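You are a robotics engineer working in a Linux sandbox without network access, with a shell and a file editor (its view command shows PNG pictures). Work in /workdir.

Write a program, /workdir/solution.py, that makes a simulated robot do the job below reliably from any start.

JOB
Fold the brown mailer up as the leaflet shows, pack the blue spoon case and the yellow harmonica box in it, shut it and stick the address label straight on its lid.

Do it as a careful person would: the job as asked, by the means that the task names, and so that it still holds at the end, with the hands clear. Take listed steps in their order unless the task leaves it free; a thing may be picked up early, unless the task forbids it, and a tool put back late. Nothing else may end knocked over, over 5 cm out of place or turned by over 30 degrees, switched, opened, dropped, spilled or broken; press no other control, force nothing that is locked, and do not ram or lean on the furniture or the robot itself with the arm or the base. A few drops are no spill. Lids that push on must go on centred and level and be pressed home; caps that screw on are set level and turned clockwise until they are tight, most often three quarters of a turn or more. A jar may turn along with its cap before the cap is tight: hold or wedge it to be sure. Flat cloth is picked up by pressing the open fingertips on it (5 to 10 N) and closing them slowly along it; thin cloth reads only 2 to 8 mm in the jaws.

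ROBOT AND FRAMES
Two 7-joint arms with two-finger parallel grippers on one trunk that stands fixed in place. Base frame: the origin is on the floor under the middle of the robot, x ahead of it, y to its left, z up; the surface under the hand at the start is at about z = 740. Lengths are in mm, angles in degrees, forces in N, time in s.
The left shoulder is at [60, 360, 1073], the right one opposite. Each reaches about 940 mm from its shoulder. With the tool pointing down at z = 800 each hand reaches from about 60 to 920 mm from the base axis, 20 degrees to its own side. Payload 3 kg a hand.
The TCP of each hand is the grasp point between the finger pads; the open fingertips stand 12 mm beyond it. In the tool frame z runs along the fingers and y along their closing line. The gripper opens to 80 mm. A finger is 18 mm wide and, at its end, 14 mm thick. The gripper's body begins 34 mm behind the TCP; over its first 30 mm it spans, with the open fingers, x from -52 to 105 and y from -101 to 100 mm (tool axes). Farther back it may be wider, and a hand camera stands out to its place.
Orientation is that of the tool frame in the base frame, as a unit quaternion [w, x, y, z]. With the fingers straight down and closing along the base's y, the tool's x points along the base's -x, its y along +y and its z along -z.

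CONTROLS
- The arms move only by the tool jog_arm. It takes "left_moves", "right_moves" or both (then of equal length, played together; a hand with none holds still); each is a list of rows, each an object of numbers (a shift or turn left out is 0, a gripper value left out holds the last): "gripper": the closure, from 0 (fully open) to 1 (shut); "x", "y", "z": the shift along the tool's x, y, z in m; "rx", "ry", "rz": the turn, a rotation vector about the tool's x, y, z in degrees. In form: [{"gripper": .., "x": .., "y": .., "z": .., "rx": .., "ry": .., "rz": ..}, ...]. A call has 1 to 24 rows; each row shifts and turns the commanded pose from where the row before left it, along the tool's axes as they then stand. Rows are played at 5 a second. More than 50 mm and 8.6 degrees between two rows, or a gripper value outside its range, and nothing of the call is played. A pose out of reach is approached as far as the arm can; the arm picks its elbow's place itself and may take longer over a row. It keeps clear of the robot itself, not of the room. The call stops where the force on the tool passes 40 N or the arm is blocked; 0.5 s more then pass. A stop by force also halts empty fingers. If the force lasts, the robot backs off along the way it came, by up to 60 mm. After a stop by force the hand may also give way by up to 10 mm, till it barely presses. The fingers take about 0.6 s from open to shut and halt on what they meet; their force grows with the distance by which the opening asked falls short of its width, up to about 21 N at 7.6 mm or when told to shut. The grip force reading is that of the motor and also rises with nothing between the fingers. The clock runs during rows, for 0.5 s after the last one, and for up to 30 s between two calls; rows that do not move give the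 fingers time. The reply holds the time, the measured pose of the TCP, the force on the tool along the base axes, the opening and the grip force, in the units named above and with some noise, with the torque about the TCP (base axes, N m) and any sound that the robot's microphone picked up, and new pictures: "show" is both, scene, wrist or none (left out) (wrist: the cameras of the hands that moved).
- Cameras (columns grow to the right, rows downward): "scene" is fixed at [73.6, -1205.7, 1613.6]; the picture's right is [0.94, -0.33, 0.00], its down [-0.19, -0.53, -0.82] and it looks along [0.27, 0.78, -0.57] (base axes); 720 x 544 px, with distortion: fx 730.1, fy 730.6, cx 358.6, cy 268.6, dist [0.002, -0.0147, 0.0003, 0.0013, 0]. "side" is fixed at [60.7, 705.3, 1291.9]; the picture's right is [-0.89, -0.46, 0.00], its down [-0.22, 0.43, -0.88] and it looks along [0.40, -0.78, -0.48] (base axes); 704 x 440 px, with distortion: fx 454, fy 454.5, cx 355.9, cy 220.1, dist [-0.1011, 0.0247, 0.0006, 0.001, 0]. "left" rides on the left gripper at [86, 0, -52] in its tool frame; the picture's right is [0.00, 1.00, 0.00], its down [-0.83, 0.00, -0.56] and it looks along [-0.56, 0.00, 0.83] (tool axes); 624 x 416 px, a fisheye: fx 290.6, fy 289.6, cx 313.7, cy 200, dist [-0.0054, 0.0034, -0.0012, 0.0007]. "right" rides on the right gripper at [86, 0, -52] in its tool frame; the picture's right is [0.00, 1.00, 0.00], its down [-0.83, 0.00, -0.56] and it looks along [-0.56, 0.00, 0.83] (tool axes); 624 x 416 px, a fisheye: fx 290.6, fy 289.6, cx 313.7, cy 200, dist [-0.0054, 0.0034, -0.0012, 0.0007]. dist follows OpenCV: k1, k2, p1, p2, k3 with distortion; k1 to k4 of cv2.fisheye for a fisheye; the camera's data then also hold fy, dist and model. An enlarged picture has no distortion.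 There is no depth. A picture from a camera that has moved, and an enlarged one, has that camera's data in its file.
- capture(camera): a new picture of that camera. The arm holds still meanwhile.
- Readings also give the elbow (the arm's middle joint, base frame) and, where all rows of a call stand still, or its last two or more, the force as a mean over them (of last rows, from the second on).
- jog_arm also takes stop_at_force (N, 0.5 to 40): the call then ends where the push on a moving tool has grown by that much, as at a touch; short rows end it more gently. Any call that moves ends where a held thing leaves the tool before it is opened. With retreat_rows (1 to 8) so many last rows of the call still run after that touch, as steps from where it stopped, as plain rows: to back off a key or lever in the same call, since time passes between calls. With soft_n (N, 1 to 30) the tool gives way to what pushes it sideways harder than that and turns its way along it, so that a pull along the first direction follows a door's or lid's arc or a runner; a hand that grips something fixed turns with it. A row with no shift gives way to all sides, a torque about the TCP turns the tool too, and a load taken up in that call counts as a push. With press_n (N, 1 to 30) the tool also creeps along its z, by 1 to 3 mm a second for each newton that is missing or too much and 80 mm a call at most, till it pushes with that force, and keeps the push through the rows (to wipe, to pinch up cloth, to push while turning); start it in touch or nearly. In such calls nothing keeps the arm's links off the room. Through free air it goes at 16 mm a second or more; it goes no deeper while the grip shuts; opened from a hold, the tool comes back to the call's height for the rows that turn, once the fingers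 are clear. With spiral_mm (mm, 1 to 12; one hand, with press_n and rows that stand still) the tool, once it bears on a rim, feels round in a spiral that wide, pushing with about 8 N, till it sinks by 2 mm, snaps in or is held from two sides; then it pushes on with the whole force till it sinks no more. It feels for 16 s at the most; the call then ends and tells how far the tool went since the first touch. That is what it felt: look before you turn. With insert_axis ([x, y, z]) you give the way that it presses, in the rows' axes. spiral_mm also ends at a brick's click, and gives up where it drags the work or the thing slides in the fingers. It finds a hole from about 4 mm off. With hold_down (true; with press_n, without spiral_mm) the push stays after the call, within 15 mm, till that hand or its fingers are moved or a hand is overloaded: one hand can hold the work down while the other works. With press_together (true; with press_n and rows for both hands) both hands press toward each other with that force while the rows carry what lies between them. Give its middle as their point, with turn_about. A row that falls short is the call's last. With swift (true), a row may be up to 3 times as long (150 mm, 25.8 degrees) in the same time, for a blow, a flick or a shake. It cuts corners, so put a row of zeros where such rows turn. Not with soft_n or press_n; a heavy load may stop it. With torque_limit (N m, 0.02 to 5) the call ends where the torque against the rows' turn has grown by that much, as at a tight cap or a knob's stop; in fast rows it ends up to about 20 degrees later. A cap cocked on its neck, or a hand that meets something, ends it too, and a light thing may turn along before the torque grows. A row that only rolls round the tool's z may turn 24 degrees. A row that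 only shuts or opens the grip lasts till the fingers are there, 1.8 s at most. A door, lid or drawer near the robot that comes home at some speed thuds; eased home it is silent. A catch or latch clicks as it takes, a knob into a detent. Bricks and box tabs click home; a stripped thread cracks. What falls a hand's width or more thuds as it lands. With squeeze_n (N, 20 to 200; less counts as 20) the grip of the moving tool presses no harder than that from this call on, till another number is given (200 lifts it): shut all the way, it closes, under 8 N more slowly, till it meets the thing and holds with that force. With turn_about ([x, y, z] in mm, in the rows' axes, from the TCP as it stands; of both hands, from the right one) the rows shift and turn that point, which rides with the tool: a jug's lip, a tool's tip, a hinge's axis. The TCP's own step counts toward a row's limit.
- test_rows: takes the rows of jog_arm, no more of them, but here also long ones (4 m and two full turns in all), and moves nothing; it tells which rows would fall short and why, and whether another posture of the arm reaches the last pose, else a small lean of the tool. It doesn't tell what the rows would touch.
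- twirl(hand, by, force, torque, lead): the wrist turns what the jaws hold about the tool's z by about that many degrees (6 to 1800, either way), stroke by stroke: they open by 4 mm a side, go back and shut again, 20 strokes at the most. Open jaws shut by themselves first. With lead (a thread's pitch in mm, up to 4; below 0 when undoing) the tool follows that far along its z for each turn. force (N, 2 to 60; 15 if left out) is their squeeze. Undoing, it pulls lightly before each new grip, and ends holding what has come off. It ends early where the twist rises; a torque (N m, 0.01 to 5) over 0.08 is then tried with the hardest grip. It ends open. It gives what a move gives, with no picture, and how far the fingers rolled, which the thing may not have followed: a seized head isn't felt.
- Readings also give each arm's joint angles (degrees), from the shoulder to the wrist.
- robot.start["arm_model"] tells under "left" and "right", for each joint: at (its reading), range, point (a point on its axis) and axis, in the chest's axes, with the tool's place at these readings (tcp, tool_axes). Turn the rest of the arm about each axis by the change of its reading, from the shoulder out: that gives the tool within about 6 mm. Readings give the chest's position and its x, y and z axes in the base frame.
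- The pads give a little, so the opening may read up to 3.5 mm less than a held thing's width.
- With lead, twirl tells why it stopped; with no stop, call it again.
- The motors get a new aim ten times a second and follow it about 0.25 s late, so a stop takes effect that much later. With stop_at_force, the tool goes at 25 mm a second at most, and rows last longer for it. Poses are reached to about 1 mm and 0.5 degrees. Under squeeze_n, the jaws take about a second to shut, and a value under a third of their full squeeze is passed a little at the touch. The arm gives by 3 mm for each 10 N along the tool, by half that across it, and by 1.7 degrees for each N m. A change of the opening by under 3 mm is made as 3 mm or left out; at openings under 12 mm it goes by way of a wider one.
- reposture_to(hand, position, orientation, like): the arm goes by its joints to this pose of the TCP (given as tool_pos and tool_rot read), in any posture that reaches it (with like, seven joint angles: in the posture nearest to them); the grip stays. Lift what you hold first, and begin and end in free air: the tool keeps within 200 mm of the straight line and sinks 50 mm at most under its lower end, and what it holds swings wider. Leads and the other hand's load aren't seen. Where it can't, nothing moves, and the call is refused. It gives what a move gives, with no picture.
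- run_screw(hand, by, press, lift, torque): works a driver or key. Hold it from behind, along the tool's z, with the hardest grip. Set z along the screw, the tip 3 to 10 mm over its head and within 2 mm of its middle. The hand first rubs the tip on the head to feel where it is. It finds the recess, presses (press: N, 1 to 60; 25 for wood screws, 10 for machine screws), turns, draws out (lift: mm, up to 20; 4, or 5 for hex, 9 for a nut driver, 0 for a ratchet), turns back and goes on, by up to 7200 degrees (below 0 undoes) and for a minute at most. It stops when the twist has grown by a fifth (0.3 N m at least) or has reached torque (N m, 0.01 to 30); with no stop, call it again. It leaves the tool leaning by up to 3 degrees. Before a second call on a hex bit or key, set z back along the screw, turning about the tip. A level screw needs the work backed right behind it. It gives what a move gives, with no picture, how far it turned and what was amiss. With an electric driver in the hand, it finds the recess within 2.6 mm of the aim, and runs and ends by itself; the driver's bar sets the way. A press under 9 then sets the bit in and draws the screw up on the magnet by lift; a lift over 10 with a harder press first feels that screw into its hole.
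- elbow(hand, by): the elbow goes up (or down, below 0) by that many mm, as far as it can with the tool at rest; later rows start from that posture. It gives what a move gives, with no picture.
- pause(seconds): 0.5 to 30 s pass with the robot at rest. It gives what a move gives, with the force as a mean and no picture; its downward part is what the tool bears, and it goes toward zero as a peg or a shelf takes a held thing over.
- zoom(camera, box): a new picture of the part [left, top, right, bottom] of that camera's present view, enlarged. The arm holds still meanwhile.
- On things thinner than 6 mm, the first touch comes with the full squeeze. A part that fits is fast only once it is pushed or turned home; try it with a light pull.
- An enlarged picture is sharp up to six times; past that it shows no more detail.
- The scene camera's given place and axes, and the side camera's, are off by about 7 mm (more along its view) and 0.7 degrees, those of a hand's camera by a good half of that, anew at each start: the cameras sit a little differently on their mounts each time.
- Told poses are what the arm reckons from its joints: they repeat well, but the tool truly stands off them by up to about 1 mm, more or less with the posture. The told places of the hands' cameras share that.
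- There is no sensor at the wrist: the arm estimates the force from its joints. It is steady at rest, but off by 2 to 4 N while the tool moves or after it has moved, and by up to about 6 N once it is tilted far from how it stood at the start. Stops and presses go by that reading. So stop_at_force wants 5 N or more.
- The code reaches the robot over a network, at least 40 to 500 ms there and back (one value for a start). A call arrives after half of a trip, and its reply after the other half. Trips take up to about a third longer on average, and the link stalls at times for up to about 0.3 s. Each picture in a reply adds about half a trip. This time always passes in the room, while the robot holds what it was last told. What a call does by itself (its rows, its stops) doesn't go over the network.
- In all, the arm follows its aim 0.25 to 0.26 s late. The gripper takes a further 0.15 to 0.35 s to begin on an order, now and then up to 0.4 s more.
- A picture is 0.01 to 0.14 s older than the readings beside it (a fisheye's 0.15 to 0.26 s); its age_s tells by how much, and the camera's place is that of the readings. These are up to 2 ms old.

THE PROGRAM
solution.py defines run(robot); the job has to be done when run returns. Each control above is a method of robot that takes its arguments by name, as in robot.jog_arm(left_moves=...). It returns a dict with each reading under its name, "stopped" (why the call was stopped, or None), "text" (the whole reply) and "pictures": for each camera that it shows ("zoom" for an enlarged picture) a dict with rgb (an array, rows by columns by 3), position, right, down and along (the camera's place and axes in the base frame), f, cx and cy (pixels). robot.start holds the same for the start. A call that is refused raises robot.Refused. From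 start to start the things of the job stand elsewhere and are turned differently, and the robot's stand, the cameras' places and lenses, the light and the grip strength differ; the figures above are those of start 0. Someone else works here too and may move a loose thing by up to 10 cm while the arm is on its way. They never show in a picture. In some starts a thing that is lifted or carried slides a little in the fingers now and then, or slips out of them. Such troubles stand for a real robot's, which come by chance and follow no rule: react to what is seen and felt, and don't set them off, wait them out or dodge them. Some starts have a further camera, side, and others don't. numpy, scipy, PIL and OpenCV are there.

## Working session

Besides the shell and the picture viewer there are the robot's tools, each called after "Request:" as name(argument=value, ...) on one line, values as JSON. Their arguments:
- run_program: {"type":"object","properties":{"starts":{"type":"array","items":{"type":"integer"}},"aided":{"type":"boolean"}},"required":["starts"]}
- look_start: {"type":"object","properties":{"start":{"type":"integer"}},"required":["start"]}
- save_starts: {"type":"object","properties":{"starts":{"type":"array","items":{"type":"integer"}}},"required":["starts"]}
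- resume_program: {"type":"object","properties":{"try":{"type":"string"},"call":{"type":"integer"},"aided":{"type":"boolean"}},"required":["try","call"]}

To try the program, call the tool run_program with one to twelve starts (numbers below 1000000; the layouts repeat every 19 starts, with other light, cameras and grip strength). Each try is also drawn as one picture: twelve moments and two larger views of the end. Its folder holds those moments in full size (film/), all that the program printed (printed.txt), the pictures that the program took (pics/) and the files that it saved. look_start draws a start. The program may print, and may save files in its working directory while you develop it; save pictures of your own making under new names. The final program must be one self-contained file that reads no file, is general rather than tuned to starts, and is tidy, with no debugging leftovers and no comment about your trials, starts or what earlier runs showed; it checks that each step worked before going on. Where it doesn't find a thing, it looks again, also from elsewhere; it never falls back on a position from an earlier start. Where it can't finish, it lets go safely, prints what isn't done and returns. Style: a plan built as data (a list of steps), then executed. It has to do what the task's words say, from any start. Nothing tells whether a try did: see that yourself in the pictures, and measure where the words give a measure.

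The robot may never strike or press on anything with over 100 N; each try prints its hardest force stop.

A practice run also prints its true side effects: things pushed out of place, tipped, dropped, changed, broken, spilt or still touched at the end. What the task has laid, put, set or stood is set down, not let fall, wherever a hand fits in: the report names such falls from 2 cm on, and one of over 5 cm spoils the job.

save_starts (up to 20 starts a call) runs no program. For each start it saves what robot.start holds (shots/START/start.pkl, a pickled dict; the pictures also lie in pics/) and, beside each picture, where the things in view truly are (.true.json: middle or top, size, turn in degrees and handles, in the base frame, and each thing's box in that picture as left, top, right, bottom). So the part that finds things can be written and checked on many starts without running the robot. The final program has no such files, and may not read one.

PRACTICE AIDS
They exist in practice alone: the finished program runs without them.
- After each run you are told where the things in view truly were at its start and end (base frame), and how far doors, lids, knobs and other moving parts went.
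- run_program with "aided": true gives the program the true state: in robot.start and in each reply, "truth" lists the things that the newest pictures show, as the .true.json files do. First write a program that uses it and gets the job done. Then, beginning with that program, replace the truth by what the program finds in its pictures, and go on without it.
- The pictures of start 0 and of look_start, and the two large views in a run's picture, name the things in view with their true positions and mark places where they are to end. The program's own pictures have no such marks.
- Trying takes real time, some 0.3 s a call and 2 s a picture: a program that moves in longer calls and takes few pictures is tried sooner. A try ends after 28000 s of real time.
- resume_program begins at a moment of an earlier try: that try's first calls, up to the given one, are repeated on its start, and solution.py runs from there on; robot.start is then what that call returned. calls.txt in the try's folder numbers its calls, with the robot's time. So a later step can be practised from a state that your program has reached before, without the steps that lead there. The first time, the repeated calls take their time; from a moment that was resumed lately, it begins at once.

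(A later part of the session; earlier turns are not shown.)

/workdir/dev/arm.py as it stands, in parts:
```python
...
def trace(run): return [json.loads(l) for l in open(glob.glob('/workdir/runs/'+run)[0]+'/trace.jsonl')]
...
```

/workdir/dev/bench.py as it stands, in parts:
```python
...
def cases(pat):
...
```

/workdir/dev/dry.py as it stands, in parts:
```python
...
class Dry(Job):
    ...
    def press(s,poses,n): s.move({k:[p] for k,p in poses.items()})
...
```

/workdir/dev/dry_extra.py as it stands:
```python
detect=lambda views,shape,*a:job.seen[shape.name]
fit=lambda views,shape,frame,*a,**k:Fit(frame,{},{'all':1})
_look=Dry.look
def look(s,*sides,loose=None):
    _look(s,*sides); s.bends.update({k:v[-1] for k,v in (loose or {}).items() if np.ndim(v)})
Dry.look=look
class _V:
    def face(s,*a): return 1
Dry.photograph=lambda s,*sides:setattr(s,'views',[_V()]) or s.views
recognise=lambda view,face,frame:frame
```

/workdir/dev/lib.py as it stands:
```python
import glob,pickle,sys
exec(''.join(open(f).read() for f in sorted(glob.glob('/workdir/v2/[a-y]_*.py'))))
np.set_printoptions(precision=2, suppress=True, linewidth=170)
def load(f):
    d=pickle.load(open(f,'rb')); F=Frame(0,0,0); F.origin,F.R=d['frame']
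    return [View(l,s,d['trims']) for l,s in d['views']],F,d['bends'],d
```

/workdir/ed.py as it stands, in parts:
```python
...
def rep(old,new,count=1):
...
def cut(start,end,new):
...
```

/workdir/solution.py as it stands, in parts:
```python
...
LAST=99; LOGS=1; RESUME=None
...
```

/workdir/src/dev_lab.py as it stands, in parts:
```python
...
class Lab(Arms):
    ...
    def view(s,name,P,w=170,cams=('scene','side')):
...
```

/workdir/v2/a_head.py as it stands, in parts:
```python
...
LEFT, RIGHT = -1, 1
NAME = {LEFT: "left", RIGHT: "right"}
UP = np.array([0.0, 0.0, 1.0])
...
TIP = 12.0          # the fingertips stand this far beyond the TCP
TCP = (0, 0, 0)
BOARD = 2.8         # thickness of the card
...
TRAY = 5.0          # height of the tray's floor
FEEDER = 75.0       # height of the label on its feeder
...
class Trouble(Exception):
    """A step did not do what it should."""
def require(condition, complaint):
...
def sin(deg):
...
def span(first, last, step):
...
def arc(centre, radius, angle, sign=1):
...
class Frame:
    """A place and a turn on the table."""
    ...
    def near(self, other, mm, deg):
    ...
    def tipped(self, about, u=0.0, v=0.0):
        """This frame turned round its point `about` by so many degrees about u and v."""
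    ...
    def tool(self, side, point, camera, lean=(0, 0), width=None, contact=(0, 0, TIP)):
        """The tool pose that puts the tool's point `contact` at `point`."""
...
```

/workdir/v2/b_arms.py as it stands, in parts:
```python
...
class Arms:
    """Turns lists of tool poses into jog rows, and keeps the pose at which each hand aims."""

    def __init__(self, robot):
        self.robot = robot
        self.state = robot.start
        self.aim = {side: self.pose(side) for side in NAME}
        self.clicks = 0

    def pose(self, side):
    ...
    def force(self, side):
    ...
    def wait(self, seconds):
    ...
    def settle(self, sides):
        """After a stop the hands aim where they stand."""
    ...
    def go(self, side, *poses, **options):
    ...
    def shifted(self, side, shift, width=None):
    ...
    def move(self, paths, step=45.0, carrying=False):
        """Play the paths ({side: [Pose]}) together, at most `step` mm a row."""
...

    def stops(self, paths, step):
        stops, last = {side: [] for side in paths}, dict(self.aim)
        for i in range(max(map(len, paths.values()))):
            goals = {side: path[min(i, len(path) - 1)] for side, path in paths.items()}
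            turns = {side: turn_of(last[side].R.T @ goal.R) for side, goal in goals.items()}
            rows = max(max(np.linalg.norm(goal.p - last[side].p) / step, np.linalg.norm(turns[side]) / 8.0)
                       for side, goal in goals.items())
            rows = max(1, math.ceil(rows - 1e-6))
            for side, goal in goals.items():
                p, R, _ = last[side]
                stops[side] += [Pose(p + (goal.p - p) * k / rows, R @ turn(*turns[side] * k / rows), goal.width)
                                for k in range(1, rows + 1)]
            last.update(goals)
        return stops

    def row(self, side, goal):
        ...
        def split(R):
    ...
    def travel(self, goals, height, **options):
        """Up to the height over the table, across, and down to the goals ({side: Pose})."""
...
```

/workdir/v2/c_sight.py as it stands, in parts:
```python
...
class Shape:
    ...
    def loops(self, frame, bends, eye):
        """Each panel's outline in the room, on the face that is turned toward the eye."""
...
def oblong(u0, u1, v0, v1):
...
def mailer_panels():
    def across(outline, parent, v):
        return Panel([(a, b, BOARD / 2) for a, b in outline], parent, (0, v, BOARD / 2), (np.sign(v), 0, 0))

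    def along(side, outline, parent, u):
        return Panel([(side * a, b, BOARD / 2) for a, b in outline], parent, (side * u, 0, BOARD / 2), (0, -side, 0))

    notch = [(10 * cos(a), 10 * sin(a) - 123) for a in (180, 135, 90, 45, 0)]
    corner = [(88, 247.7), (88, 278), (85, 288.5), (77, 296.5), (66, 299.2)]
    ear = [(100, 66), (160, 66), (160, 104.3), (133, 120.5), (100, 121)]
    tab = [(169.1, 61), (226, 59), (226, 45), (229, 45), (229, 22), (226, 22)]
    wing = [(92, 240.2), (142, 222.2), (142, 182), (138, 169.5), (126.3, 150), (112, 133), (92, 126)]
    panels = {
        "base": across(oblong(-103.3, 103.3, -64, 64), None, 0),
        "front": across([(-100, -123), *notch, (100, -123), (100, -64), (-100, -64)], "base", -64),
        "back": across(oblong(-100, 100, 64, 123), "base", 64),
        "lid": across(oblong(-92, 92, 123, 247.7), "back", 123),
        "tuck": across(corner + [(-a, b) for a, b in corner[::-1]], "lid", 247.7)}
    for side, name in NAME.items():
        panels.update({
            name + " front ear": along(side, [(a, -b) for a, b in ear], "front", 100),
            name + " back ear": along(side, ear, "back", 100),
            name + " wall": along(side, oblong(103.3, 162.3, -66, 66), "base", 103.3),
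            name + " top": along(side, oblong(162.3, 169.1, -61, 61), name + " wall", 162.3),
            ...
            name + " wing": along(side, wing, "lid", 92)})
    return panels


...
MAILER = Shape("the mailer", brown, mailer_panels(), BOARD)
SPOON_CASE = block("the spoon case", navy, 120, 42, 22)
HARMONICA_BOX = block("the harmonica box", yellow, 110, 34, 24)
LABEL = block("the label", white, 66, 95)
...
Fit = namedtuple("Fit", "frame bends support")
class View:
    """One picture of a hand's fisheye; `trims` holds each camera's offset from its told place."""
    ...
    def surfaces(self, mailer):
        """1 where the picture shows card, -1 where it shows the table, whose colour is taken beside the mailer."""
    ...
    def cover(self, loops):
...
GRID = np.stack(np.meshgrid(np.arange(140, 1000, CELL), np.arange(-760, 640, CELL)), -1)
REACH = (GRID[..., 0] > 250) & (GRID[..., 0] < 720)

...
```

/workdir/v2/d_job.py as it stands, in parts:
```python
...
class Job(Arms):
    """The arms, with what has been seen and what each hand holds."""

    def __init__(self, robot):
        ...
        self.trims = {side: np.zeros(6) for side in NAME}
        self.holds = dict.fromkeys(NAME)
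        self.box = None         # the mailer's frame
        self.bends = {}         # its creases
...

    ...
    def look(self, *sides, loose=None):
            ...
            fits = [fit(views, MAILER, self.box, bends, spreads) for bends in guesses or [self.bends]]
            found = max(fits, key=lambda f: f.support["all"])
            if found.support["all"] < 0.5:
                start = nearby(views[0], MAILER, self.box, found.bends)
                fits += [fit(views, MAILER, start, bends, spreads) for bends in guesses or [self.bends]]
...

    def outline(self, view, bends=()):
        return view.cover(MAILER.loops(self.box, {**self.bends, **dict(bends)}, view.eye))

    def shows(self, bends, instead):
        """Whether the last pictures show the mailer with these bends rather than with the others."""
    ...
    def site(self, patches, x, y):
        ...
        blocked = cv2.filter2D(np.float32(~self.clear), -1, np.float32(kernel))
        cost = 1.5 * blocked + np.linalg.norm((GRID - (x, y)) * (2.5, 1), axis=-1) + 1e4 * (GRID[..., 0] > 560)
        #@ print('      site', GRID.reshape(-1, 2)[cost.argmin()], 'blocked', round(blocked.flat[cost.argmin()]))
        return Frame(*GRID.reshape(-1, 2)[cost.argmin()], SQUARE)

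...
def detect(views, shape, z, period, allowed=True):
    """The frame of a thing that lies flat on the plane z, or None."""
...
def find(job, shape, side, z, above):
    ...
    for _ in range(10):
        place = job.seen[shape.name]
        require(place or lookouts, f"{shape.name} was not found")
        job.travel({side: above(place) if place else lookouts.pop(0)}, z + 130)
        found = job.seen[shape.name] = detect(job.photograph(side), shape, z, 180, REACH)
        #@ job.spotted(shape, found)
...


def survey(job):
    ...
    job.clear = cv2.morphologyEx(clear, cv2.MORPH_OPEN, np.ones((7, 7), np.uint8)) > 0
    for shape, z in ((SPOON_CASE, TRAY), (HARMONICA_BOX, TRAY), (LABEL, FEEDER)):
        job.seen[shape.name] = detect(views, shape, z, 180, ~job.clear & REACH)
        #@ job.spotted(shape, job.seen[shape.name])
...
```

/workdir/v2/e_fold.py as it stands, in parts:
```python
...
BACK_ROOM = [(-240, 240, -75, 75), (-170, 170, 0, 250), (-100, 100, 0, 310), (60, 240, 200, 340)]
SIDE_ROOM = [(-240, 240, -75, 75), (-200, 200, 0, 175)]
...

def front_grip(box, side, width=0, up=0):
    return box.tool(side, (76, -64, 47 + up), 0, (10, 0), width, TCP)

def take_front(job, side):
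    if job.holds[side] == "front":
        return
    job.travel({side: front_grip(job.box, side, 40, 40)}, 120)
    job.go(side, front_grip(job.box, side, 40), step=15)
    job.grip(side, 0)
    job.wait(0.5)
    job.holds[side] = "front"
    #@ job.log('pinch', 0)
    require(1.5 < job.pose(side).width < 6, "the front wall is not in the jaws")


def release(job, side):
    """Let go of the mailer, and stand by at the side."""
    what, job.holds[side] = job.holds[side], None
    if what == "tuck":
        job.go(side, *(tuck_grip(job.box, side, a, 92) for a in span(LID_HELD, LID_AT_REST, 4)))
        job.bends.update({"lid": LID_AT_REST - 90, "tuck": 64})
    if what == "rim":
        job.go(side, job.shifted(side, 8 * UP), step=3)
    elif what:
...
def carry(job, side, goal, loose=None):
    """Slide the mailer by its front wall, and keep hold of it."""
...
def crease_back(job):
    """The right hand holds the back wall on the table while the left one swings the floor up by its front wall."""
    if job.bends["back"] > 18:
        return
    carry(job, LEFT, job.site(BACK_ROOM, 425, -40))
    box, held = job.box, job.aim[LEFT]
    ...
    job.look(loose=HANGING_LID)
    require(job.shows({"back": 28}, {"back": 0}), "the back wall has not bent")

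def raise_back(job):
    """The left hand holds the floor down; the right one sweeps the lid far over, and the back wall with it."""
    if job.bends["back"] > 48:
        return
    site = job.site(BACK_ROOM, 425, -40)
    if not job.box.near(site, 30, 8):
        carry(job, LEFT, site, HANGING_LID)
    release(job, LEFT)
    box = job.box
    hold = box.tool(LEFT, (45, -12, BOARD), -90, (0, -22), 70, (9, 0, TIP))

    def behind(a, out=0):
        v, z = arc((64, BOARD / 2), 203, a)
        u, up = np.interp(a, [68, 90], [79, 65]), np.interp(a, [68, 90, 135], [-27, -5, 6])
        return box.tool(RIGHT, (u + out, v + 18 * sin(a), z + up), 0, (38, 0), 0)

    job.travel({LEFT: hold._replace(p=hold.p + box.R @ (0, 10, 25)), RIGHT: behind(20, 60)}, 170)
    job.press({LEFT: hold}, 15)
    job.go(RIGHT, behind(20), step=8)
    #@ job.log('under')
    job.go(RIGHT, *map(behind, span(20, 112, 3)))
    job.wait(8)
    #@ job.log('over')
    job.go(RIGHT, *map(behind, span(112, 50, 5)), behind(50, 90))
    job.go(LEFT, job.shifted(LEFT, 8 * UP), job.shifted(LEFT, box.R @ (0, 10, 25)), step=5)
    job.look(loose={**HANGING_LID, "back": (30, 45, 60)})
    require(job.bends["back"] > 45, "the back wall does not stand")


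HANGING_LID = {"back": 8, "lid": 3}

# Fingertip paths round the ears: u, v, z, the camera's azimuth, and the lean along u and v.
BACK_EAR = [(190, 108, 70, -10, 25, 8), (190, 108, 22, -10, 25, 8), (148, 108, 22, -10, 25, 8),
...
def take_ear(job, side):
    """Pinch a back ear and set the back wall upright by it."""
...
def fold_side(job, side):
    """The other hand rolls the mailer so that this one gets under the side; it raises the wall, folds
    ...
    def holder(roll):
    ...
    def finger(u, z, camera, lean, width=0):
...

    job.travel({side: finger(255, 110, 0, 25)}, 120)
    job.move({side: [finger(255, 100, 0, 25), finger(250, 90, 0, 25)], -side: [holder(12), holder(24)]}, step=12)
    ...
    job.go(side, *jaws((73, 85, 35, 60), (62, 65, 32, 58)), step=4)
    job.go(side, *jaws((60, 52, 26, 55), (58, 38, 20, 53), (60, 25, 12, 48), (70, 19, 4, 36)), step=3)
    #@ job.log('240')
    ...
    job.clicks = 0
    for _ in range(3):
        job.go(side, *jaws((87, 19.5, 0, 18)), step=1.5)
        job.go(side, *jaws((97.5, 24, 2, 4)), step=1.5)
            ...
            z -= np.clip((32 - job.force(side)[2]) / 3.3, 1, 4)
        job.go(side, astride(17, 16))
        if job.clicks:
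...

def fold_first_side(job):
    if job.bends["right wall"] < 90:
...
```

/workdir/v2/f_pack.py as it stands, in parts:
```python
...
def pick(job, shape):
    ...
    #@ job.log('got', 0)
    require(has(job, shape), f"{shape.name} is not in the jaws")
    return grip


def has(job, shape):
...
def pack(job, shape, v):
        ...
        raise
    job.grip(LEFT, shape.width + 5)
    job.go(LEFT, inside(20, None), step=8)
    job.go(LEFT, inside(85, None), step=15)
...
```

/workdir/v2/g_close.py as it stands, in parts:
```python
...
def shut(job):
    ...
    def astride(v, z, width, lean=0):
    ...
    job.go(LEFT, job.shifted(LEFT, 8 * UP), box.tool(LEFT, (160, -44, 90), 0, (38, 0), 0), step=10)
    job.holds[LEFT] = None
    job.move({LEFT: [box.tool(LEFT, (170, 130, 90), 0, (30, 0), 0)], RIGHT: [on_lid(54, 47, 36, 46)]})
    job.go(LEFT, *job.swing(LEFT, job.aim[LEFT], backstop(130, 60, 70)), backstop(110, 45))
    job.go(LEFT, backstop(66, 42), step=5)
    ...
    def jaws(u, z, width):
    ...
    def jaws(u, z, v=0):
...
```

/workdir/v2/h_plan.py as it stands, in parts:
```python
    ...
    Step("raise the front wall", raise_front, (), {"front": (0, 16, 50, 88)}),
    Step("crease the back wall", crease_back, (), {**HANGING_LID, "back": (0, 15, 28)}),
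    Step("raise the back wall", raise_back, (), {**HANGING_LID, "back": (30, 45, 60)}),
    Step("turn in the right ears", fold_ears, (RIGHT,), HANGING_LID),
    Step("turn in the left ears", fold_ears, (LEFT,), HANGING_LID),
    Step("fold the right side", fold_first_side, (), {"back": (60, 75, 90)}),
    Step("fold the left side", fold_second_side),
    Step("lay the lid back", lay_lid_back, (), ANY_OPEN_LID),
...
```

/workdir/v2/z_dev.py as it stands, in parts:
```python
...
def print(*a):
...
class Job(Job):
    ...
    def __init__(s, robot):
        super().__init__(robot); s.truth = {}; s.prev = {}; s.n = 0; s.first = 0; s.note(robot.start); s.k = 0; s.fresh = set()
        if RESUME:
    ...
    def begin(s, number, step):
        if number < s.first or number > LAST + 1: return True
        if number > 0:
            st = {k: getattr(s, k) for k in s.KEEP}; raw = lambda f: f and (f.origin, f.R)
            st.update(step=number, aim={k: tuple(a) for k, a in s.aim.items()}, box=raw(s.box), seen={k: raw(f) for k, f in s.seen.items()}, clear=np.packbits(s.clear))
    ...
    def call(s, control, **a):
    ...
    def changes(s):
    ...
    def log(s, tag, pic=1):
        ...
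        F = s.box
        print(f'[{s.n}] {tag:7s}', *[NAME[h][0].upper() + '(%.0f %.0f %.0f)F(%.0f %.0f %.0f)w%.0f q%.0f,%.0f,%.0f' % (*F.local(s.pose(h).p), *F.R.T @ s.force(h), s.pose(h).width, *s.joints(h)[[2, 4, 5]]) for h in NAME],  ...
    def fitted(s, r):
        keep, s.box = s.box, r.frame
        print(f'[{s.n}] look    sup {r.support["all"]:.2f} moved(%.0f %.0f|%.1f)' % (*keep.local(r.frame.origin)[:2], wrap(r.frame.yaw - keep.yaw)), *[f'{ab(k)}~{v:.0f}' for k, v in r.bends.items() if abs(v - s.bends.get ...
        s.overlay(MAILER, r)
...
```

```bash
cd /workdir; cat > /tmp/a.py <<'E'
import glob,json,re,collections
C=collections.Counter()
for run in sorted(glob.glob('/workdir/runs/08[0-9]*')):
    try: T={t[0]:t for t in map(json.loads,open(run+'/trace.jsonl'))}
    except FileNotFoundError: continue
    for l in open(run+'/log.txt'):
        m=re.search(r'TEXT\[(\d+)\].*\((left|right) hand\): the held thing left',l)
        if m:
            t=T[int(m.group(1))]; w=[x.split(':')[0] for x in t[2] if x.split(':')[0] not in('move','go','call','run','<module>','travel')]
            h=t[3] if m.group(2)=='left' else t[4]
            C[(w[-1] if w else '',m.group(2),'w%d'%(5*round(h[3]/5)))]+=1
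for k,v in sorted(C.items()): print(k,v)
E
python3 /tmp/a.py; cat mk.py; cat ed.py
```

```text
#!/usr/bin/env python3
"""mk.py [final] [-l LAST] [-g LOGS] [-r RUNDIR STEP]"""
import sys,glob,re,pickle,base64
a=sys.argv[1:]; opt=lambda k,d,n=1:(a[a.index(k)+n] if k in a else d)
src=''.join(open(f).read() for f in sorted(glob.glob('/workdir/v2/[a-y]_*.py')))
if 'final' in a: src=re.sub(r'(?m)^ *#@ .*\n','',src)
else:
    R=None
    if '-r' in a:
        d=glob.glob('/workdir/runs/'+opt('-r',0))[0]; b=open(f'{d}/state{opt("-r",0,2)}.pkl','rb').read(); R=base64.b64encode(b); print('resume',d.split('/')[-1],pickle.loads(b)['n'])
    src=src.replace('#@ ','')+f'\n\nLAST={opt("-l",99)}; LOGS={opt("-g",1)}; RESUME={R!r}\n'+open('/workdir/v2/z_dev.py').read()
compile(src,'s','exec'); open('/workdir/solution.py','w').write(src)
import glob
def rep(old,new,count=1):
    hits=[f for f in glob.glob('/workdir/v2/*.py') if old in open(f).read()]
    assert len(hits)==1,(len(hits),old[:70])
    s=open(hits[0]).read(); assert count==0 or s.count(old)==count,(s.count(old),old[:70]); open(hits[0],'w').write(s.replace(old,new))
def cut(start,end,new):
    hits=[f for f in glob.glob('/workdir/v2/*.py') if start in open(f).read()]
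    assert len(hits)==1,(len(hits),start[:70])
    s=open(hits[0]).read(); a=s.index(start); b=s.index(end,a+1) if end else len(s); open(hits[0],'w').write(s[:a]+new+s[b:])Traceback (most recent call last):
  File "/tmp/a.py", line 6, in <module>
    for l in open(run+'/log.txt'):
             ~~~~^^^^^^^^^^^^^^^^
FileNotFoundError: [Errno 2] No such file or directory: '/workdir/runs/080_start29/log.txt'
```

```bash
cd /workdir; sed -i "s#glob.glob('/workdir/runs/08\[0-9\]\*')#[f[:-8] for f in glob.glob('/workdir/runs/08[0-9]*/log.txt')]#" /tmp/a.py; python3 /tmp/a.py; grep -n "carrying" v2/*.py | cut -c1-150
```

```text
('crease_back', 'left', 'w0') 1
('fold_side', 'left', 'w20') 1
('fold_side', 'left', 'w25') 3
('fold_side', 'left', 'w35') 4
('fold_side', 'left', 'w5') 1
('fold_side', 'right', 'w20') 1
('fold_side', 'right', 'w25') 2
('fold_side', 'right', 'w35') 2
v2/b_arms.py:63:    def move(self, paths, step=45.0, carrying=False):
v2/b_arms.py:77:                if why and row and "left the tool" in why and not carrying and halts < 5:
v2/f_pack.py:37:    job.go(LEFT, *(tuck_grip(job.box, LEFT, a, 92) for a in span(rise, -22, 6)), carrying=True)
v2/f_pack.py:121:        job.go(LEFT, job.shifted(LEFT, 25 * UP), step=10, carrying=True)
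v2/f_pack.py:122:        job.travel({LEFT: inside(75, out=250)}, 90, carrying=True)
v2/f_pack.py:123:        job.go(LEFT, inside(75), step=30, carrying=True)
v2/f_pack.py:124:        job.go(LEFT, inside(25), step=10, carrying=True)
v2/f_pack.py:125:        job.go(LEFT, inside(3), step=5, carrying=True)
v2/g_close.py:15:    job.go(RIGHT, *map(raised, span(rise, 100, 5)), carrying=True)
```

```bash
cd /workdir; cp -r v2 v2_089; cat > /tmp/e.py <<'E'
exec(open('/workdir/ed.py').read())
# ---- arms
rep('''        self.aim = {side: self.pose(side) for side in NAME}
        self.clicks = 0''','''        self.aim = {side: self.pose(side) for side in NAME}
        self.holds = dict.fromkeys(NAME)
        self.clicks = 0''')
rep('''        self.holds = dict.fromkeys(NAME)
        self.box = None ''','''        self.box = None ''')
rep('"""Turns lists of tool poses into jog rows, and keeps the pose at which each hand aims."""','"""Turns lists of tool poses into jog rows, and keeps where each hand aims and what it holds."""')
rep('"""The arms, with what has been seen and what each hand holds."""','"""The arms, with what has been seen."""')
cut('    def move(self, paths, step=45.0, carrying=False):','    def stops(','''    def move(self, paths, step=45.0):
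        """Play the paths ({side: [Pose]}) together, at most `step` mm a row."""
        stops = self.stops(paths, step)
        done, count, halts = 0, len(next(iter(stops.values()))), 0
        while done < count:
            size = math.ceil((count - done) / math.ceil((count - done) / 24))
            reply = self.call("jog_arm", **{NAME[side] + "_moves": [self.row(side, stop) for stop in way[done:done + size]]
                                            for side, way in stops.items()})
            why = reply["stopped"]
            miss = max(np.linalg.norm(self.pose(side).p - self.aim[side].p) for side in paths)
            if why or miss > 20 or "out of reach" in reply["text"]:
                self.settle(paths)
                halts += 1
                slip = re.search(r"in row (\\d+) \\((\\w+) hand\\): the held thing left", reply["text"])
                if slip and halts < 5 and not self.holds[LEFT if slip.group(2) == "left" else RIGHT]:
                    done += int(slip.group(1)) - 1      # card slid off a pad that only pushed it
                    continue
                require(not why and miss <= 20, why or "an arm fell short of its pose")
            done += size

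''')
for f in ('f_pack','g_close'):
    p=f'/workdir/v2/{f}.py'; s=open(p).read().replace(', carrying=True',''); open(p,'w').write(s)
rep('''    require(has(job, shape), f"{shape.name} is not in the jaws")
    return grip''','''    require(has(job, shape), f"{shape.name} is not in the jaws")
    job.holds[LEFT] = shape.name
    return grip''')
rep('''        raise
    job.grip(LEFT, shape.width + 5)''','''        raise
    job.holds[LEFT] = None
    job.grip(LEFT, shape.width + 5)''')
# ---- looking
rep('''            found = max(fits, key=lambda f: f.support["all"])
            if found.support["all"] < 0.5:''','''            found = max(fits, key=self.merit)
            if self.merit(found) < 0.45:''')
rep('''                found = max(fits, key=lambda f: f.support["all"])
            #@ self.fitted(found)
            if found.support["all"] > 0.3:''','''                found = max(fits, key=self.merit)
            #@ self.fitted(found)
            if self.merit(found) > 0.22:''')
rep('''    def outline(self, view, bends=()):''','''    def merit(self, found):
        """How much of a fit's silhouette lies on edges, less a toll for bare table seen inside it."""
        covers = [view.cover(MAILER.loops(found.frame, found.bends, view.eye)) for view in self.views]
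        bare = sum((cover * (view.surfaces(cover) < 0)).sum() for view, cover in zip(self.views, covers))
        return found.support["all"] - 3 * bare / (sum(map(np.sum, covers)) + 1)

    def outline(self, view, bends=()):''')
rep('''        cost = 1.5 * blocked + np.linalg.norm((GRID - (x, y)) * (2.5, 1), axis=-1) + 1e4 * (GRID[..., 0] > 560)
''','''        stretch = np.maximum(np.linalg.norm(GRID - (60, 360), axis=-1) - 650, 0)       # of the left arm
        cost = 1.5 * blocked + np.linalg.norm((GRID - (x, y)) * (2.5, 1), axis=-1) + 3 * stretch
        cost[GRID[..., 0] > 560] = np.inf
''')
rep('''REACH = (GRID[..., 0] > 250) & (GRID[..., 0] < 720)''','''REACH = {side: (GRID[..., 0] > 250) & (GRID[..., 0] < 770) & (side * GRID[..., 1] < -60) for side in NAME}''')
rep('''        place = job.seen[shape.name]
        require''','''        place, job.seen[shape.name] = job.seen[shape.name], None
        require''')
rep('shape, z, 180, REACH)','shape, z, 180, REACH[side])')
rep('''    for shape, z in ((SPOON_CASE, TRAY), (HARMONICA_BOX, TRAY), (LABEL, FEEDER)):
        job.seen[shape.name] = detect(views, shape, z, 180, ~job.clear & REACH)''','''    for shape, z, side in ((SPOON_CASE, TRAY, LEFT), (HARMONICA_BOX, TRAY, LEFT), (LABEL, FEEDER, RIGHT)):
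        job.seen[shape.name] = detect(views, shape, z, 180, ~job.clear & REACH[side])''')
# ---- the floor may stand tipped up
rep('''        "base": across(oblong(-103.3, 103.3, -64, 64), None, 0),''','''        "base": across(oblong(-103.3, 103.3, -64, 64), None, 64),''')
cut('def front_grip(','def release(','''def take_front(job, side):
    """Pinch the front wall; if the lid's weight has tipped the floor up, bring that down."""
    def grip(width, up=0, tilt=job.bends["base"]):
        return job.box.tipped((0, 64, BOARD / 2), u=tilt).tool(side, (76, -64, 47 + up), 0, (10, 0), width, TCP)

    if job.holds[side] == "front":
        return
    job.travel({side: grip(40, 40)}, 120)
    job.go(side, grip(40), step=15)
    job.grip(side, 0)
    job.wait(0.5)
    job.holds[side] = "front"
    #@ job.log('pinch', 0)
    require(1.5 < job.pose(side).width < 6, "the front wall is not in the jaws")
    if job.bends["base"]:
        job.go(side, *(grip(0, 0, a) for a in span(job.bends["base"], 0, 4)))
        job.bends["base"] = 0


''')
rep('''    if job.bends["back"] > 18:
        return
    carry(job, LEFT, job.site(BACK_ROOM, 425, -40))''','''    if job.bends["back"] > 21:
        return
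    carry(job, LEFT, job.site(BACK_ROOM, 425, -40), HANGING_LID)''')
rep('''    require(job.shows({"back": 28}, {"back": 0}), "the back wall has not bent")''','''    require(job.bends["back"] > 18, "the back wall has not bent")''')
cut('''    if job.bends["back"] > 48:''','HANGING_LID = ','''    if job.bends["back"] > 48:
        return
    site = job.site(BACK_ROOM, 425, -40)
    if job.holds[LEFT] != "front" or not job.box.near(site, 30, 8):
        carry(job, LEFT, site, HANGING_LID)
    box, rest = job.box, job.bends["back"]
    hold = box.tool(LEFT, (78, -12, BOARD), -90, (0, -22), 70, (9, 0, TIP))

    def behind(a, out=0):
        v, z = arc((64, BOARD / 2), 203, a)
        u, up = np.interp(a, [68, 90], [79, 65]), np.interp(a, [68, 90, 135], [-27, -5, 6])
        return box.tool(RIGHT, (u + out, v + 18 * sin(a), z + up), 0, (38, 0), 0)

    job.travel({RIGHT: behind(rest - 7, 60)}, 170)
    job.go(RIGHT, behind(rest - 7), behind(rest + 2), step=8)
    #@ job.log('under')
    release(job, LEFT)
    job.travel({LEFT: hold._replace(p=hold.p + box.R @ (0, 10, 25))}, 140)
    job.press({LEFT: hold}, 15)
    #@ job.log('held')
    job.go(RIGHT, *map(behind, span(rest + 2, 112, 3)))
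    job.wait(8)
    #@ job.log('over')
    job.go(RIGHT, *map(behind, span(112, 50, 5)), behind(50, 90))
    job.go(LEFT, job.shifted(LEFT, 8 * UP), job.shifted(LEFT, box.R @ (0, 10, 25)), step=5)
    job.look(loose={**HANGING_LID, "back": (30, 45, 60)})
    require(job.bends["back"] > 45, "the back wall does not stand")


''')
rep('''HANGING_LID = {"back": 8, "lid": 3}
''','''HANGING_LID = {"back": 8, "lid": 3}
SEESAW = {"back": (0, 15, 28, 45, 60, 15, 30), "base": (0, 0, 0, 0, 0, -15, -30), "lid": 3}
''')
rep('{**HANGING_LID, "back": (0, 15, 28)}','SEESAW')
rep('''raise_back, (), {**HANGING_LID, "back": (30, 45, 60)})''','raise_back, (), SEESAW)')
# ---- sides
cut('''    job.travel({side: finger(255, 110, 0, 25)}, 120)''','''    job.go(side, *jaws((60, 52, 26, 55)''','''    if job.bends[NAME[side] + " inner"] > 28:       # creased before, and sprung half open
        job.travel({side: jaws((105, 125, 35, 80))[0]}, 150)
        job.go(side, *jaws((92, 86, 35, 80), (69, 82, 35, 80), (50, 80, 35, 78), (62, 65, 32, 58)), step=5)
    else:
        job.travel({side: finger(255, 110, 0, 25)}, 120)
        job.move({side: [finger(255, 100, 0, 25), finger(250, 90, 0, 25)], -side: [holder(12), holder(24)]}, step=12)
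        #@ job.log('rolled')
        job.go(side, finger(212, 90, 0, 25), finger(205, 108, 0, 25), step=8)
        job.move({side: [finger(u, z, 0, 25) for u, z in ((197, 115), (186, 111), (177, 96), (162, 86))],
                  -side: [holder(a) for a in (18, 12, 6, 0)]}, step=4)
        job.go(side, finger(147, 98, -30, 25), finger(120, 108, -60, 30),
               *jaws((87, 104, 35, 0), (83, 100, 36, 25), (80, 96, 36, 60)), step=5)
        job.go(side, *jaws((73, 85, 35, 60), (62, 65, 32, 58)), step=4)
    #@ job.log('astride')
''')
cut('''    for _ in range(3):
        job.go(side, *jaws((87, 19.5, 0, 18))''','''        job.go(side, astride(17, 16))''','''    for _ in range(6):
        job.go(side, *jaws((87, 19.5, 0, 18)), step=1.5)
        job.go(side, *jaws((97.5, 24, 2, 4)), step=1.5)
        if job.pose(side).width > 11:
            job.wait(2)
        #@ job.log('shut')
        require(7 < job.pose(side).width < 24, f"the {NAME[side]} wall is not in the jaws")
        z = 12
        while not job.clicks and z > 1 and job.force(side)[2] < (29 if job.pose(side).width < 11.5 else 18):
            job.go(side, *jaws((97.5, z, 0, 4)), step=1)
            #@ job.log(f'z{z:.0f}', 0)
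            z -= np.clip((32 - job.force(side)[2]) / 3.3, 1, 4)
''')
cut('def fold_first_side(job):',None,'''def any_side(side):
    """The ways in which a side may stand: flat, lifted, sprung half open, or locked."""
    parts = {" wall": (5, 45, 52, 90), " top": (0, 20, 56, 90), " inner": (0, 10, 50, 90)}
    return {NAME[side] + part: angles for part, angles in parts.items()}


def fold_first_side(job):
    if job.bends["right wall"] < 80:
        carry(job, RIGHT, job.site(SIDE_ROOM, 520, 0), HANGING_LID)
        take_ear(job, LEFT)
        release(job, RIGHT)
        job.look(loose={"back": 3})
        fold_side(job, RIGHT)
    job.look()


def fold_second_side(job):
    if job.bends["left wall"] < 80:
        take_front(job, RIGHT)
        release(job, LEFT)
        job.look()
        fold_side(job, LEFT)
    job.look()
    for name in NAME.values():
        require(job.shows({name + " wall": 90}, {name + " wall": 50}), f"the {name} side has sprung open")


''')
rep('''fold_first_side, (), {"back": (60, 75, 90)})''','''fold_first_side, (), {**any_side(RIGHT), "back": (50, 50, 50, 90)})''')
rep('''fold_second_side),''','''fold_second_side, (), any_side(LEFT)),''')
rep('''sup {r.support["all"]:.2f}''','''sup {r.support["all"]:.2f}/{s.merit(r):.2f}''')
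E
python3 /tmp/e.py && ./mk.py && cat > dev/merit.py <<'E'
"""merit of the saved fits (all near truth), by stage"""
import sys; __name__='x'; sys.argv=sys.argv[:1]
exec(open('/workdir/dev/bench.py').read())
R={}
class J: pass
for f,d,T,b,stage in cases('/workdir/runs/08[4-9]*/fit*.pkl'):
    j=J(); j.views=[View(l,s,d['trims']) for l,s in d['views']]; F=Frame(0,0,0); F.origin,F.R=d['frame']
    if not F.near(T,6,3): continue
    toll=-Job.merit(j,Fit(F,d['bends'],{'all':0})); R.setdefault(stage,[]).append((toll,f[14:]))
for k,v in R.items(): v.sort(); print(k,len(v),np.percentile([a for a,_ in v],[50,90,99])*100,[(round(a,2),f) for a,f in v[-3:]])
E
python3 dev/merit.py
```

```text
flat 88 [0.  0.  0.1] [(np.float32(0.0), '086_start49/fit053.pkl'), (np.float32(0.0), '089_start56/fit021.pkl'), (np.float32(0.0), '089_start53/fit022.pkl')]
front 67 [0.1 0.7 1.9] [(np.float32(0.02), '085_start38/fit091.pkl'), (np.float32(0.02), '084_start38/fit201.pkl'), (np.float32(0.02), '084_start38/fit177.pkl')]
side 81 [ 0.3  7.8 81.5] [(np.float32(0.8), '089_start62/fit273.pkl'), (np.float32(0.81), '089_start54/fit257.pkl'), (np.float32(0.83), '086_start45/fit282.pkl')]
back 95 [0.1 3.4 7.2] [(np.float32(0.07), '085_start41/fit131.pkl'), (np.float32(0.07), '085_start38/fit168.pkl'), (np.float32(0.07), '085_start38/fit184.pkl')]
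open 63 [0.4 1.1 2.4] [(np.float32(0.02), '086_start47/fit316.pkl'), (np.float32(0.02), '086_start47/fit401.pkl'), (np.float32(0.03), '086_start47/fit375.pkl')]
shut 28 [ 0.2 24.  24.7] [(np.float32(0.24), '089_start50/fit413.pkl'), (np.float32(0.25), '089_start50/fit449.pkl'), (np.float32(0.25), '089_start50/fit456.pkl')]
```

```bash
cd /workdir; cat > /tmp/e.py <<'E'
exec(open('/workdir/ed.py').read())
rep('''    box, rest = job.box, job.bends["back"]
''','''    box, rest = job.box, max(job.bends["back"], 27)
''')
rep('''    require(job.bends["back"] > 18, "the back wall has not bent")''','''    require(job.bends["back"] > 21, "the back wall has not bent")''')
rep('''        if number < s.first or number > LAST + 1: return True
''','''        if number < s.first or number > LAST + 1: return True
        s.k = number
''')
rep('''s.k = 0; s.fresh = set()''','''s.k = 0; s.faults = set(FAULTS.get(round(float(robot.start['pictures']['left']['position'][0])), ())) if not RESUME else set(FAULTS.get(0, ()))''')
rep('''for h in NAME], s.changes())
''','''for h in NAME], s.changes())
        if f'{s.k}:{tag}' in s.faults: s.faults.remove(f'{s.k}:{tag}'); raise Trouble('INJECTED ' + tag)
''')
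s=open('/workdir/mk.py').read()
s=s.replace("    src=src.replace('#@ ','')+f'","""    FA={}
    for e in opt('-f','').split():
        k,v=e.split('='); FA[round(json.load(open(sorted(glob.glob(f'/workdir/runs/*_start{k}/pics/000_left.json'))[-1]))['position'][0]) if k!='r' else 0]=v.split(',')
    if FA: print(FA)
    src=src.replace('#@ ','')+f'\\n\\nFAULTS={FA!r}'+f'""").replace('import sys,','import json,sys,')
open('/workdir/mk.py','w').write(s)
E
python3 /tmp/e.py; for s in 50 51 52 53 54 55 56 62 65 68; do python3 -c "import json;print($s,json.load(open('runs/089_start$s/pics/000_left.json'))['position'][0],end='; ')"; done; ./mk.py -g 0 -f "55=3:lifted,7:astride,8:shut,12:down,16:75 65=4:under,7:shut,8:rolled,10:wing,15:100,17:peeled 68=2:lift,4:held,5:ear,7:250,9:back,13:pushed,16:folded,17:laid"; T=25 python3 dev/dry.py 3 8 1 2>&1 | tail -20
```

```text
50 447.7; 51 523.4; 52 497.6; 53 482.1; 54 473.8; 55 409.4; 56 455.9; 62 440.9; 65 480.8; 68 430.6; {409: ['3:lifted', '7:astride', '8:shut', '12:down', '16:75'], 481: ['4:under', '7:shut', '8:rolled', '10:wing', '15:100', '17:peeled'], 431: ['2:lift', '4:held', '5:ear', '7:250', '9:back', '13:pushed', '16:folded', '17:laid']}
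7 fold_side job.go(side, *jaws((60, 52, 26, 55), (58, 38, 20,  | -2 hand10 hand10 [-10, -25, 5] [-7, 23, 17]
7 fold_side job.go(side, *jaws((80, 17, 0, 26)), step=2) | -4 hand10 hand10 [-10, -25, 5] [-13, 18, 19]
7 fold_side job.go(side, *jaws((87, 19.5, 0, 18)), step=1.5) | -3 hand10 hand10 [-10, -25, 5] [-13, 18, 20]
7 fold_side job.go(side, *jaws((97.5, 24, 2, 4)), step=1.5) | 0 hand10 hand10 [-10, -25, 5] [-12, 19, 19]
7 fold_side job.go(side, *jaws((97.5, z, 0, 4)), step=1) | 3 hand10 hand10 [-10, -25, 5] [-11, 20, 19]
7 fold_side job.go(side, astride(17, 16)) | 2 hand10 hand10 [-10, -25, 5] [-13, 19, 19]
7 fold_side job.go(side, astride(9.5, 16), step=1.5) | 3 hand10 hand10 [-10, -25, 5] [-13, 19, 19]
7 fold_side job.go(side, astride(20, 26)) | 2 hand10 hand10 [-10, -25, 5] [-13, 19, 20]
7 fold_side job.go(side, astride(90, 26)) | 8 hand10 hand11 [-10, -25, 5] [-17, 16, 23]
```

Request:
run_program(starts=[50,51,52,53,54,55,56,62,65,68,57,59], aided=true)

```text
start 50: the program ran to its end; ended at 757 s after 419 calls; force stops 0; side effects: none; picture: runs/090_start50/film.png
truly, at the start (base frame, mm): brown mailer middle [563.0, -29.0, 741.0], turned -61.0 degrees; blue spoon case middle [613.0, 335.0, 756.0], turned -63.0 degrees; brown mailer inside top [566.0, -27.0, 743.0], turned -61.0 degrees; yellow harmonica box middle [693.0, 371.0, 757.0], turned -70.0 degrees; address label middle [560.0, -475.0, 815.0], turned -77.0 degrees; brown mailer right inner wall middle [657.0, -203.0, 741.0], turned to 0.0 degrees (shut 90.0, open 0.0); brown mailer right wall top middle [642.0, -174.0, 741.0], turned to 0.0 degrees (shut 90.0, open 0.0); brown mailer right front ear middle [543.0, -186.0, 741.0], turned to -0.0 degrees (shut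 90.0, open 0.0); brown mailer right outer wall middle [626.0, -145.0, 741.0], turned to 0.0 degrees (shut 90.0, open 0.0); brown mailer left inner wall middle [468.0, 145.0, 741.0], turned to 0.0 degrees (shut 90.0, open 0.0); brown mailer left back ear middle [582.0, 128.0, 741.0], turned to 0.0 degrees (shut 90.0, open 0.0); brown mailer left wall top middle [483.0, 117.0, 741.0], turned to 0.0 degrees (shut 90.0, open 0.0); brown mailer left outer wall middle [499.0, 88.0, 741.0], turned to 0.0 degrees (shut 90.0, open 0.0); brown mailer left lid wing middle [672.0, 161.0, 741.0], turned to 0.0 degrees (shut 90.0, open 0.0); sold tray middle [653.0, 353.0, 745.0], turned -66.0 degrees; brown mailer right back ear middle [705.0, -97.0, 741.0], turned to 0.0 degrees (shut 90.0, open 0.0)
truly, at the end (base frame, mm): brown mailer middle [459.0, 1.0, 741.0], turned -89.0 degrees; blue spoon case middle [500.0, -3.0, 754.0], turned -89.0 degrees; brown mailer inside top [463.0, 1.0, 743.0], turned -89.0 degrees; yellow harmonica box middle [441.0, -3.0, 755.0], turned -87.0 degrees; address label middle [457.0, -17.0, 800.0], turned -89.0 degrees; brown mailer right wall top middle [461.0, -100.0, 801.0], turned to 85.9 degrees (shut 90.0, open 0.0); brown mailer left wall top middle [458.0, 101.0, 801.0], turned to 89.2 degrees (shut 90.0, open 0.0); brown mailer right lid wing middle [461.0, -91.0, 776.0], turned to 90.2 degrees (shut 90.0, open 0.0); brown mailer left lid wing middle [458.0, 93.0, 776.0], turned to 90.2 degrees (shut 90.0, open 0.0); brown mailer right outer wall middle [461.0, -103.0, 771.0], turned to 89.5 degrees (shut 90.0, open 0.0); brown mailer right inner wall middle [461.0, -96.0, 772.0], turned to 93.4 degrees (shut 90.0, open 0.0); brown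 mailer left outer wall middle [457.0, 104.0, 771.0], turned to 89.5 degrees (shut 90.0, open 0.0); brown mailer left inner wall middle [458.0, 97.0, 772.0], turned to 90.1 degrees (shut 90.0, open 0.0); brown mailer left back ear middle [493.0, 101.0, 769.0], turned to 89.6 degrees (shut 90.0, open 0.0); brown mailer right back ear middle [496.0, -99.0, 769.0], turned to 89.6 degrees (shut 90.0, open 0.0); brown mailer right front ear middle [425.0, -100.0, 770.0], turned to 89.6 degrees (shut 90.0, open 0.0)
truly, parts that move: brown mailer right inner wall turns from 90 (shut) to 0 (open) degrees: 0 at the start, 0 to 109.9 on the way, 93.4 at the end; brown mailer right wall top turns from 90 (shut) to 0 (open) degrees: 0 at the start, 0 to 98.4 on the way, 85.9 at the end; brown mailer right front ear turns from 90 (shut) to 0 (open) degrees: -0 at the start, -38.5 to 154.3 on the way, 89.6 at the end; brown mailer right outer wall turns from 90 (shut) to 0 (open) degrees: 0 at the start, 0 to 90.4 on the way, 89.5 at the end; brown mailer left inner wall turns from 90 (shut) to 0 (open) degrees: 0 at the start, 0 to 108.9 on the way, 90.1 at the end; brown mailer left back ear turns from 90 (shut) to 0 (open) degrees: 0 at the start, -0.9 to 155.5 on the way, 89.6 at the end; brown mailer left wall top turns from 90 (shut) to 0 (open) degrees: 0 at the start, 0 to 99.2 on the way, 89.2 at the end; brown mailer left outer wall turns from 90 (shut) to 0 (open) degrees: 0 at the start, 0 to 90.4 on the way, 89.5 at the end
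The mailer is folded, packed, shut and labelled.

start 51: the program ran to its end; ended at 967 s after 476 calls; force stops 1, the hardest at 40 N; side effects: none; picture: runs/090_start51/film.png
truly, at the start (base frame, mm): brown mailer middle [351.0, -23.0, 741.0], turned -92.0 degrees; blue spoon case middle [570.0, 223.0, 756.0], turned 60.0 degrees; brown mailer inside top [355.0, -23.0, 743.0], turned -92.0 degrees; yellow harmonica box middle [496.0, 270.0, 757.0], turned 53.0 degrees; address label middle [420.0, -470.0, 815.0], turned -117.0 degrees; brown mailer right lid wing middle [535.0, -143.0, 741.0], turned to 0.0 degrees (shut 90.0, open 0.0); brown mailer right back ear middle [440.0, -154.0, 741.0], turned to 0.0 degrees (shut 90.0, open 0.0); sold tray middle [533.0, 246.0, 745.0], turned 57.0 degrees; brown mailer lid middle [537.0, -29.0, 741.0], turned to -0.0 degrees (shut 90.0, open 0.0); brown mailer back wall middle [445.0, -26.0, 741.0], turned to -0.0 degrees (shut 90.0, open 0.0); brown mailer tuck flap middle [625.0, -32.0, 741.0], turned to -0.0 degrees (shut 90.0, open 0.0); brown mailer right outer wall middle [347.0, -156.0, 741.0], turned to 0.0 degrees (shut 90.0, open 0.0); brown mailer right wall top middle [346.0, -189.0, 741.0], turned to 0.0 degrees (shut 90.0, open 0.0); brown mailer right inner wall middle [345.0, -221.0, 741.0], turned to 0.0 degrees (shut 90.0, open 0.0); brown mailer left lid wing middle [542.0, 85.0, 741.0], turned to 0.0 degrees (shut 90.0, open 0.0); brown mailer left back ear middle [448.0, 103.0, 741.0], turned to 0.0 degrees (shut 90.0, open 0.0)
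truly, at the end (base frame, mm): brown mailer middle [459.0, -60.0, 741.0], turned -89.0 degrees; blue spoon case middle [497.0, -65.0, 754.0], turned 91.0 degrees; brown mailer inside top [463.0, -60.0, 743.0], turned -89.0 degrees; yellow harmonica box middle [435.0, -60.0, 755.0], turned 92.0 degrees; address label middle [456.0, -80.0, 800.0], turned -89.0 degrees; brown mailer right wall top middle [460.0, -160.0, 801.0], turned to 88.9 degrees (shut 90.0, open 0.0); brown mailer left wall top middle [457.0, 41.0, 801.0], turned to 85.9 degrees (shut 90.0, open 0.0); brown mailer right lid wing middle [460.0, -151.0, 776.0], turned to 91.1 degrees (shut 90.0, open 0.0); brown mailer left lid wing middle [457.0, 32.0, 776.0], turned to 92.3 degrees (shut 90.0, open 0.0); brown mailer right outer wall middle [460.0, -163.0, 771.0], turned to 89.5 degrees (shut 90.0, open 0.0); brown mailer left outer wall middle [457.0, 44.0, 771.0], turned to 89.5 degrees (shut 90.0, open 0.0); brown mailer right inner wall middle [460.0, -156.0, 772.0], turned to 90.4 degrees (shut 90.0, open 0.0); brown mailer left inner wall middle [457.0, 37.0, 772.0], turned to 93.4 degrees (shut 90.0, open 0.0); brown mailer left back ear middle [492.0, 41.0, 769.0], turned to 89.6 degrees (shut 90.0, open 0.0); brown mailer right back ear middle [495.0, -159.0, 769.0], turned to 89.6 degrees (shut 90.0, open 0.0); brown mailer right front ear middle [425.0, -160.0, 770.0], turned to 89.6 degrees (shut 90.0, open 0.0)
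truly, parts that move: brown mailer right lid wing turns from 90 (shut) to 0 (open) degrees: 0 at the start, -0.7 to 158.7 on the way, 91.1 at the end; brown mailer right back ear turns from 90 (shut) to 0 (open) degrees: 0 at the start, 0 to 155.3 on the way, 89.6 at the end; brown mailer lid turns from 90 (shut) to 0 (open) degrees: -0 at the start, -109.2 to 91.5 on the way, 91.5 at the end; brown mailer back wall turns from 90 (shut) to 0 (open) degrees: -0 at the start, -0 to 107.5 on the way, 90.6 at the end; brown mailer tuck flap turns from 90 (shut) to 0 (open) degrees: -0 at the start, -0 to 113.6 on the way, 88 at the end; brown mailer right outer wall turns from 90 (shut) to 0 (open) degrees: 0 at the start, 0 to 90.4 on the way, 89.5 at the end; brown mailer right wall top turns from 90 (shut) to 0 (open) degrees: 0 at the start, 0 to 99.4 on the way, 88.9 at the end; brown mailer right inner wall turns from 90 (shut) to 0 (open) degrees: 0 at the start, 0 to 106.2 on the way, 90.4 at the end
lay the blank square: stopped in row 5 (left hand): the force on the tool passed its limit at 40 N (the readin
pack the spoon case: stopped in row 3 (left hand): the held thing left the tool; the commanded pose is now the
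The mailer is folded, packed, shut and labelled.

start 52: the program ran to its end; ended at 783 s after 446 calls; force stops 0; side effects: none; picture: runs/090_start52/film.png
truly, at the start (base frame, mm): brown mailer middle [415.0, -95.0, 741.0], turned -61.0 degrees; blue spoon case middle [450.0, 367.0, 756.0], turned 145.0 degrees; brown mailer inside top [418.0, -93.0, 743.0], turned -61.0 degrees; yellow harmonica box middle [396.0, 298.0, 757.0], turned 138.0 degrees; address label middle [371.0, -423.0, 815.0], turned -87.0 degrees; brown mailer right inner wall middle [512.0, -268.0, 741.0], turned to 0.0 degrees (shut 90.0, open 0.0); brown mailer right back ear middle [558.0, -162.0, 741.0], turned to 0.0 degrees (shut 90.0, open 0.0); brown mailer right wall top middle [496.0, -240.0, 741.0], turned to 0.0 degrees (shut 90.0, open 0.0); brown mailer right outer wall middle [480.0, -211.0, 741.0], turned to 0.0 degrees (shut 90.0, open 0.0); brown mailer right lid wing middle [634.0, -103.0, 741.0], turned to 0.0 degrees (shut 90.0, open 0.0); label feeder middle [406.0, -420.0, 777.0], turned -87.0 degrees; sold tray middle [423.0, 332.0, 745.0], turned 142.0 degrees; brown mailer right front ear middle [398.0, -252.0, 741.0], turned to -0.0 degrees (shut 90.0, open 0.0); brown mailer left lid wing middle [522.0, 96.0, 741.0], turned to 0.0 degrees (shut 90.0, open 0.0); brown mailer back wall middle [497.0, -49.0, 741.0], turned to -0.0 degrees (shut 90.0, open 0.0); brown mailer lid middle [577.0, -4.0, 741.0], turned to 0.0 degrees (shut 90.0, open 0.0)
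truly, at the end (base frame, mm): brown mailer middle [457.0, 5.0, 741.0], turned -89.0 degrees; blue spoon case middle [499.0, 0.0, 754.0], turned 91.0 degrees; brown mailer inside top [461.0, 5.0, 743.0], turned -89.0 degrees; yellow harmonica box middle [442.0, 3.0, 755.0], turned 93.0 degrees; address label middle [455.0, -14.0, 800.0], turned -89.0 degrees; brown mailer right wall top middle [459.0, -95.0, 801.0], turned to 87.7 degrees (shut 90.0, open 0.0); brown mailer left wall top middle [456.0, 105.0, 801.0], turned to 82.6 degrees (shut 90.0, open 0.0); brown mailer right lid wing middle [459.0, -86.0, 776.0], turned to 91.7 degrees (shut 90.0, open 0.0); brown mailer left lid wing middle [456.0, 96.0, 776.0], turned to 92.2 degrees (shut 90.0, open 0.0); brown mailer right outer wall middle [459.0, -98.0, 771.0], turned to 89.5 degrees (shut 90.0, open 0.0); brown mailer left outer wall middle [456.0, 109.0, 771.0], turned to 89.6 degrees (shut 90.0, open 0.0); brown mailer left inner wall middle [456.0, 102.0, 772.0], turned to 96.7 degrees (shut 90.0, open 0.0); brown mailer right inner wall middle [459.0, -91.0, 772.0], turned to 91.6 degrees (shut 90.0, open 0.0); brown mailer left back ear middle [491.0, 106.0, 769.0], turned to 89.6 degrees (shut 90.0, open 0.0); brown mailer right back ear middle [494.0, -94.0, 769.0], turned to 89.6 degrees (shut 90.0, open 0.0); brown mailer right front ear middle [424.0, -96.0, 770.0], turned to 89.6 degrees (shut 90.0, open 0.0)
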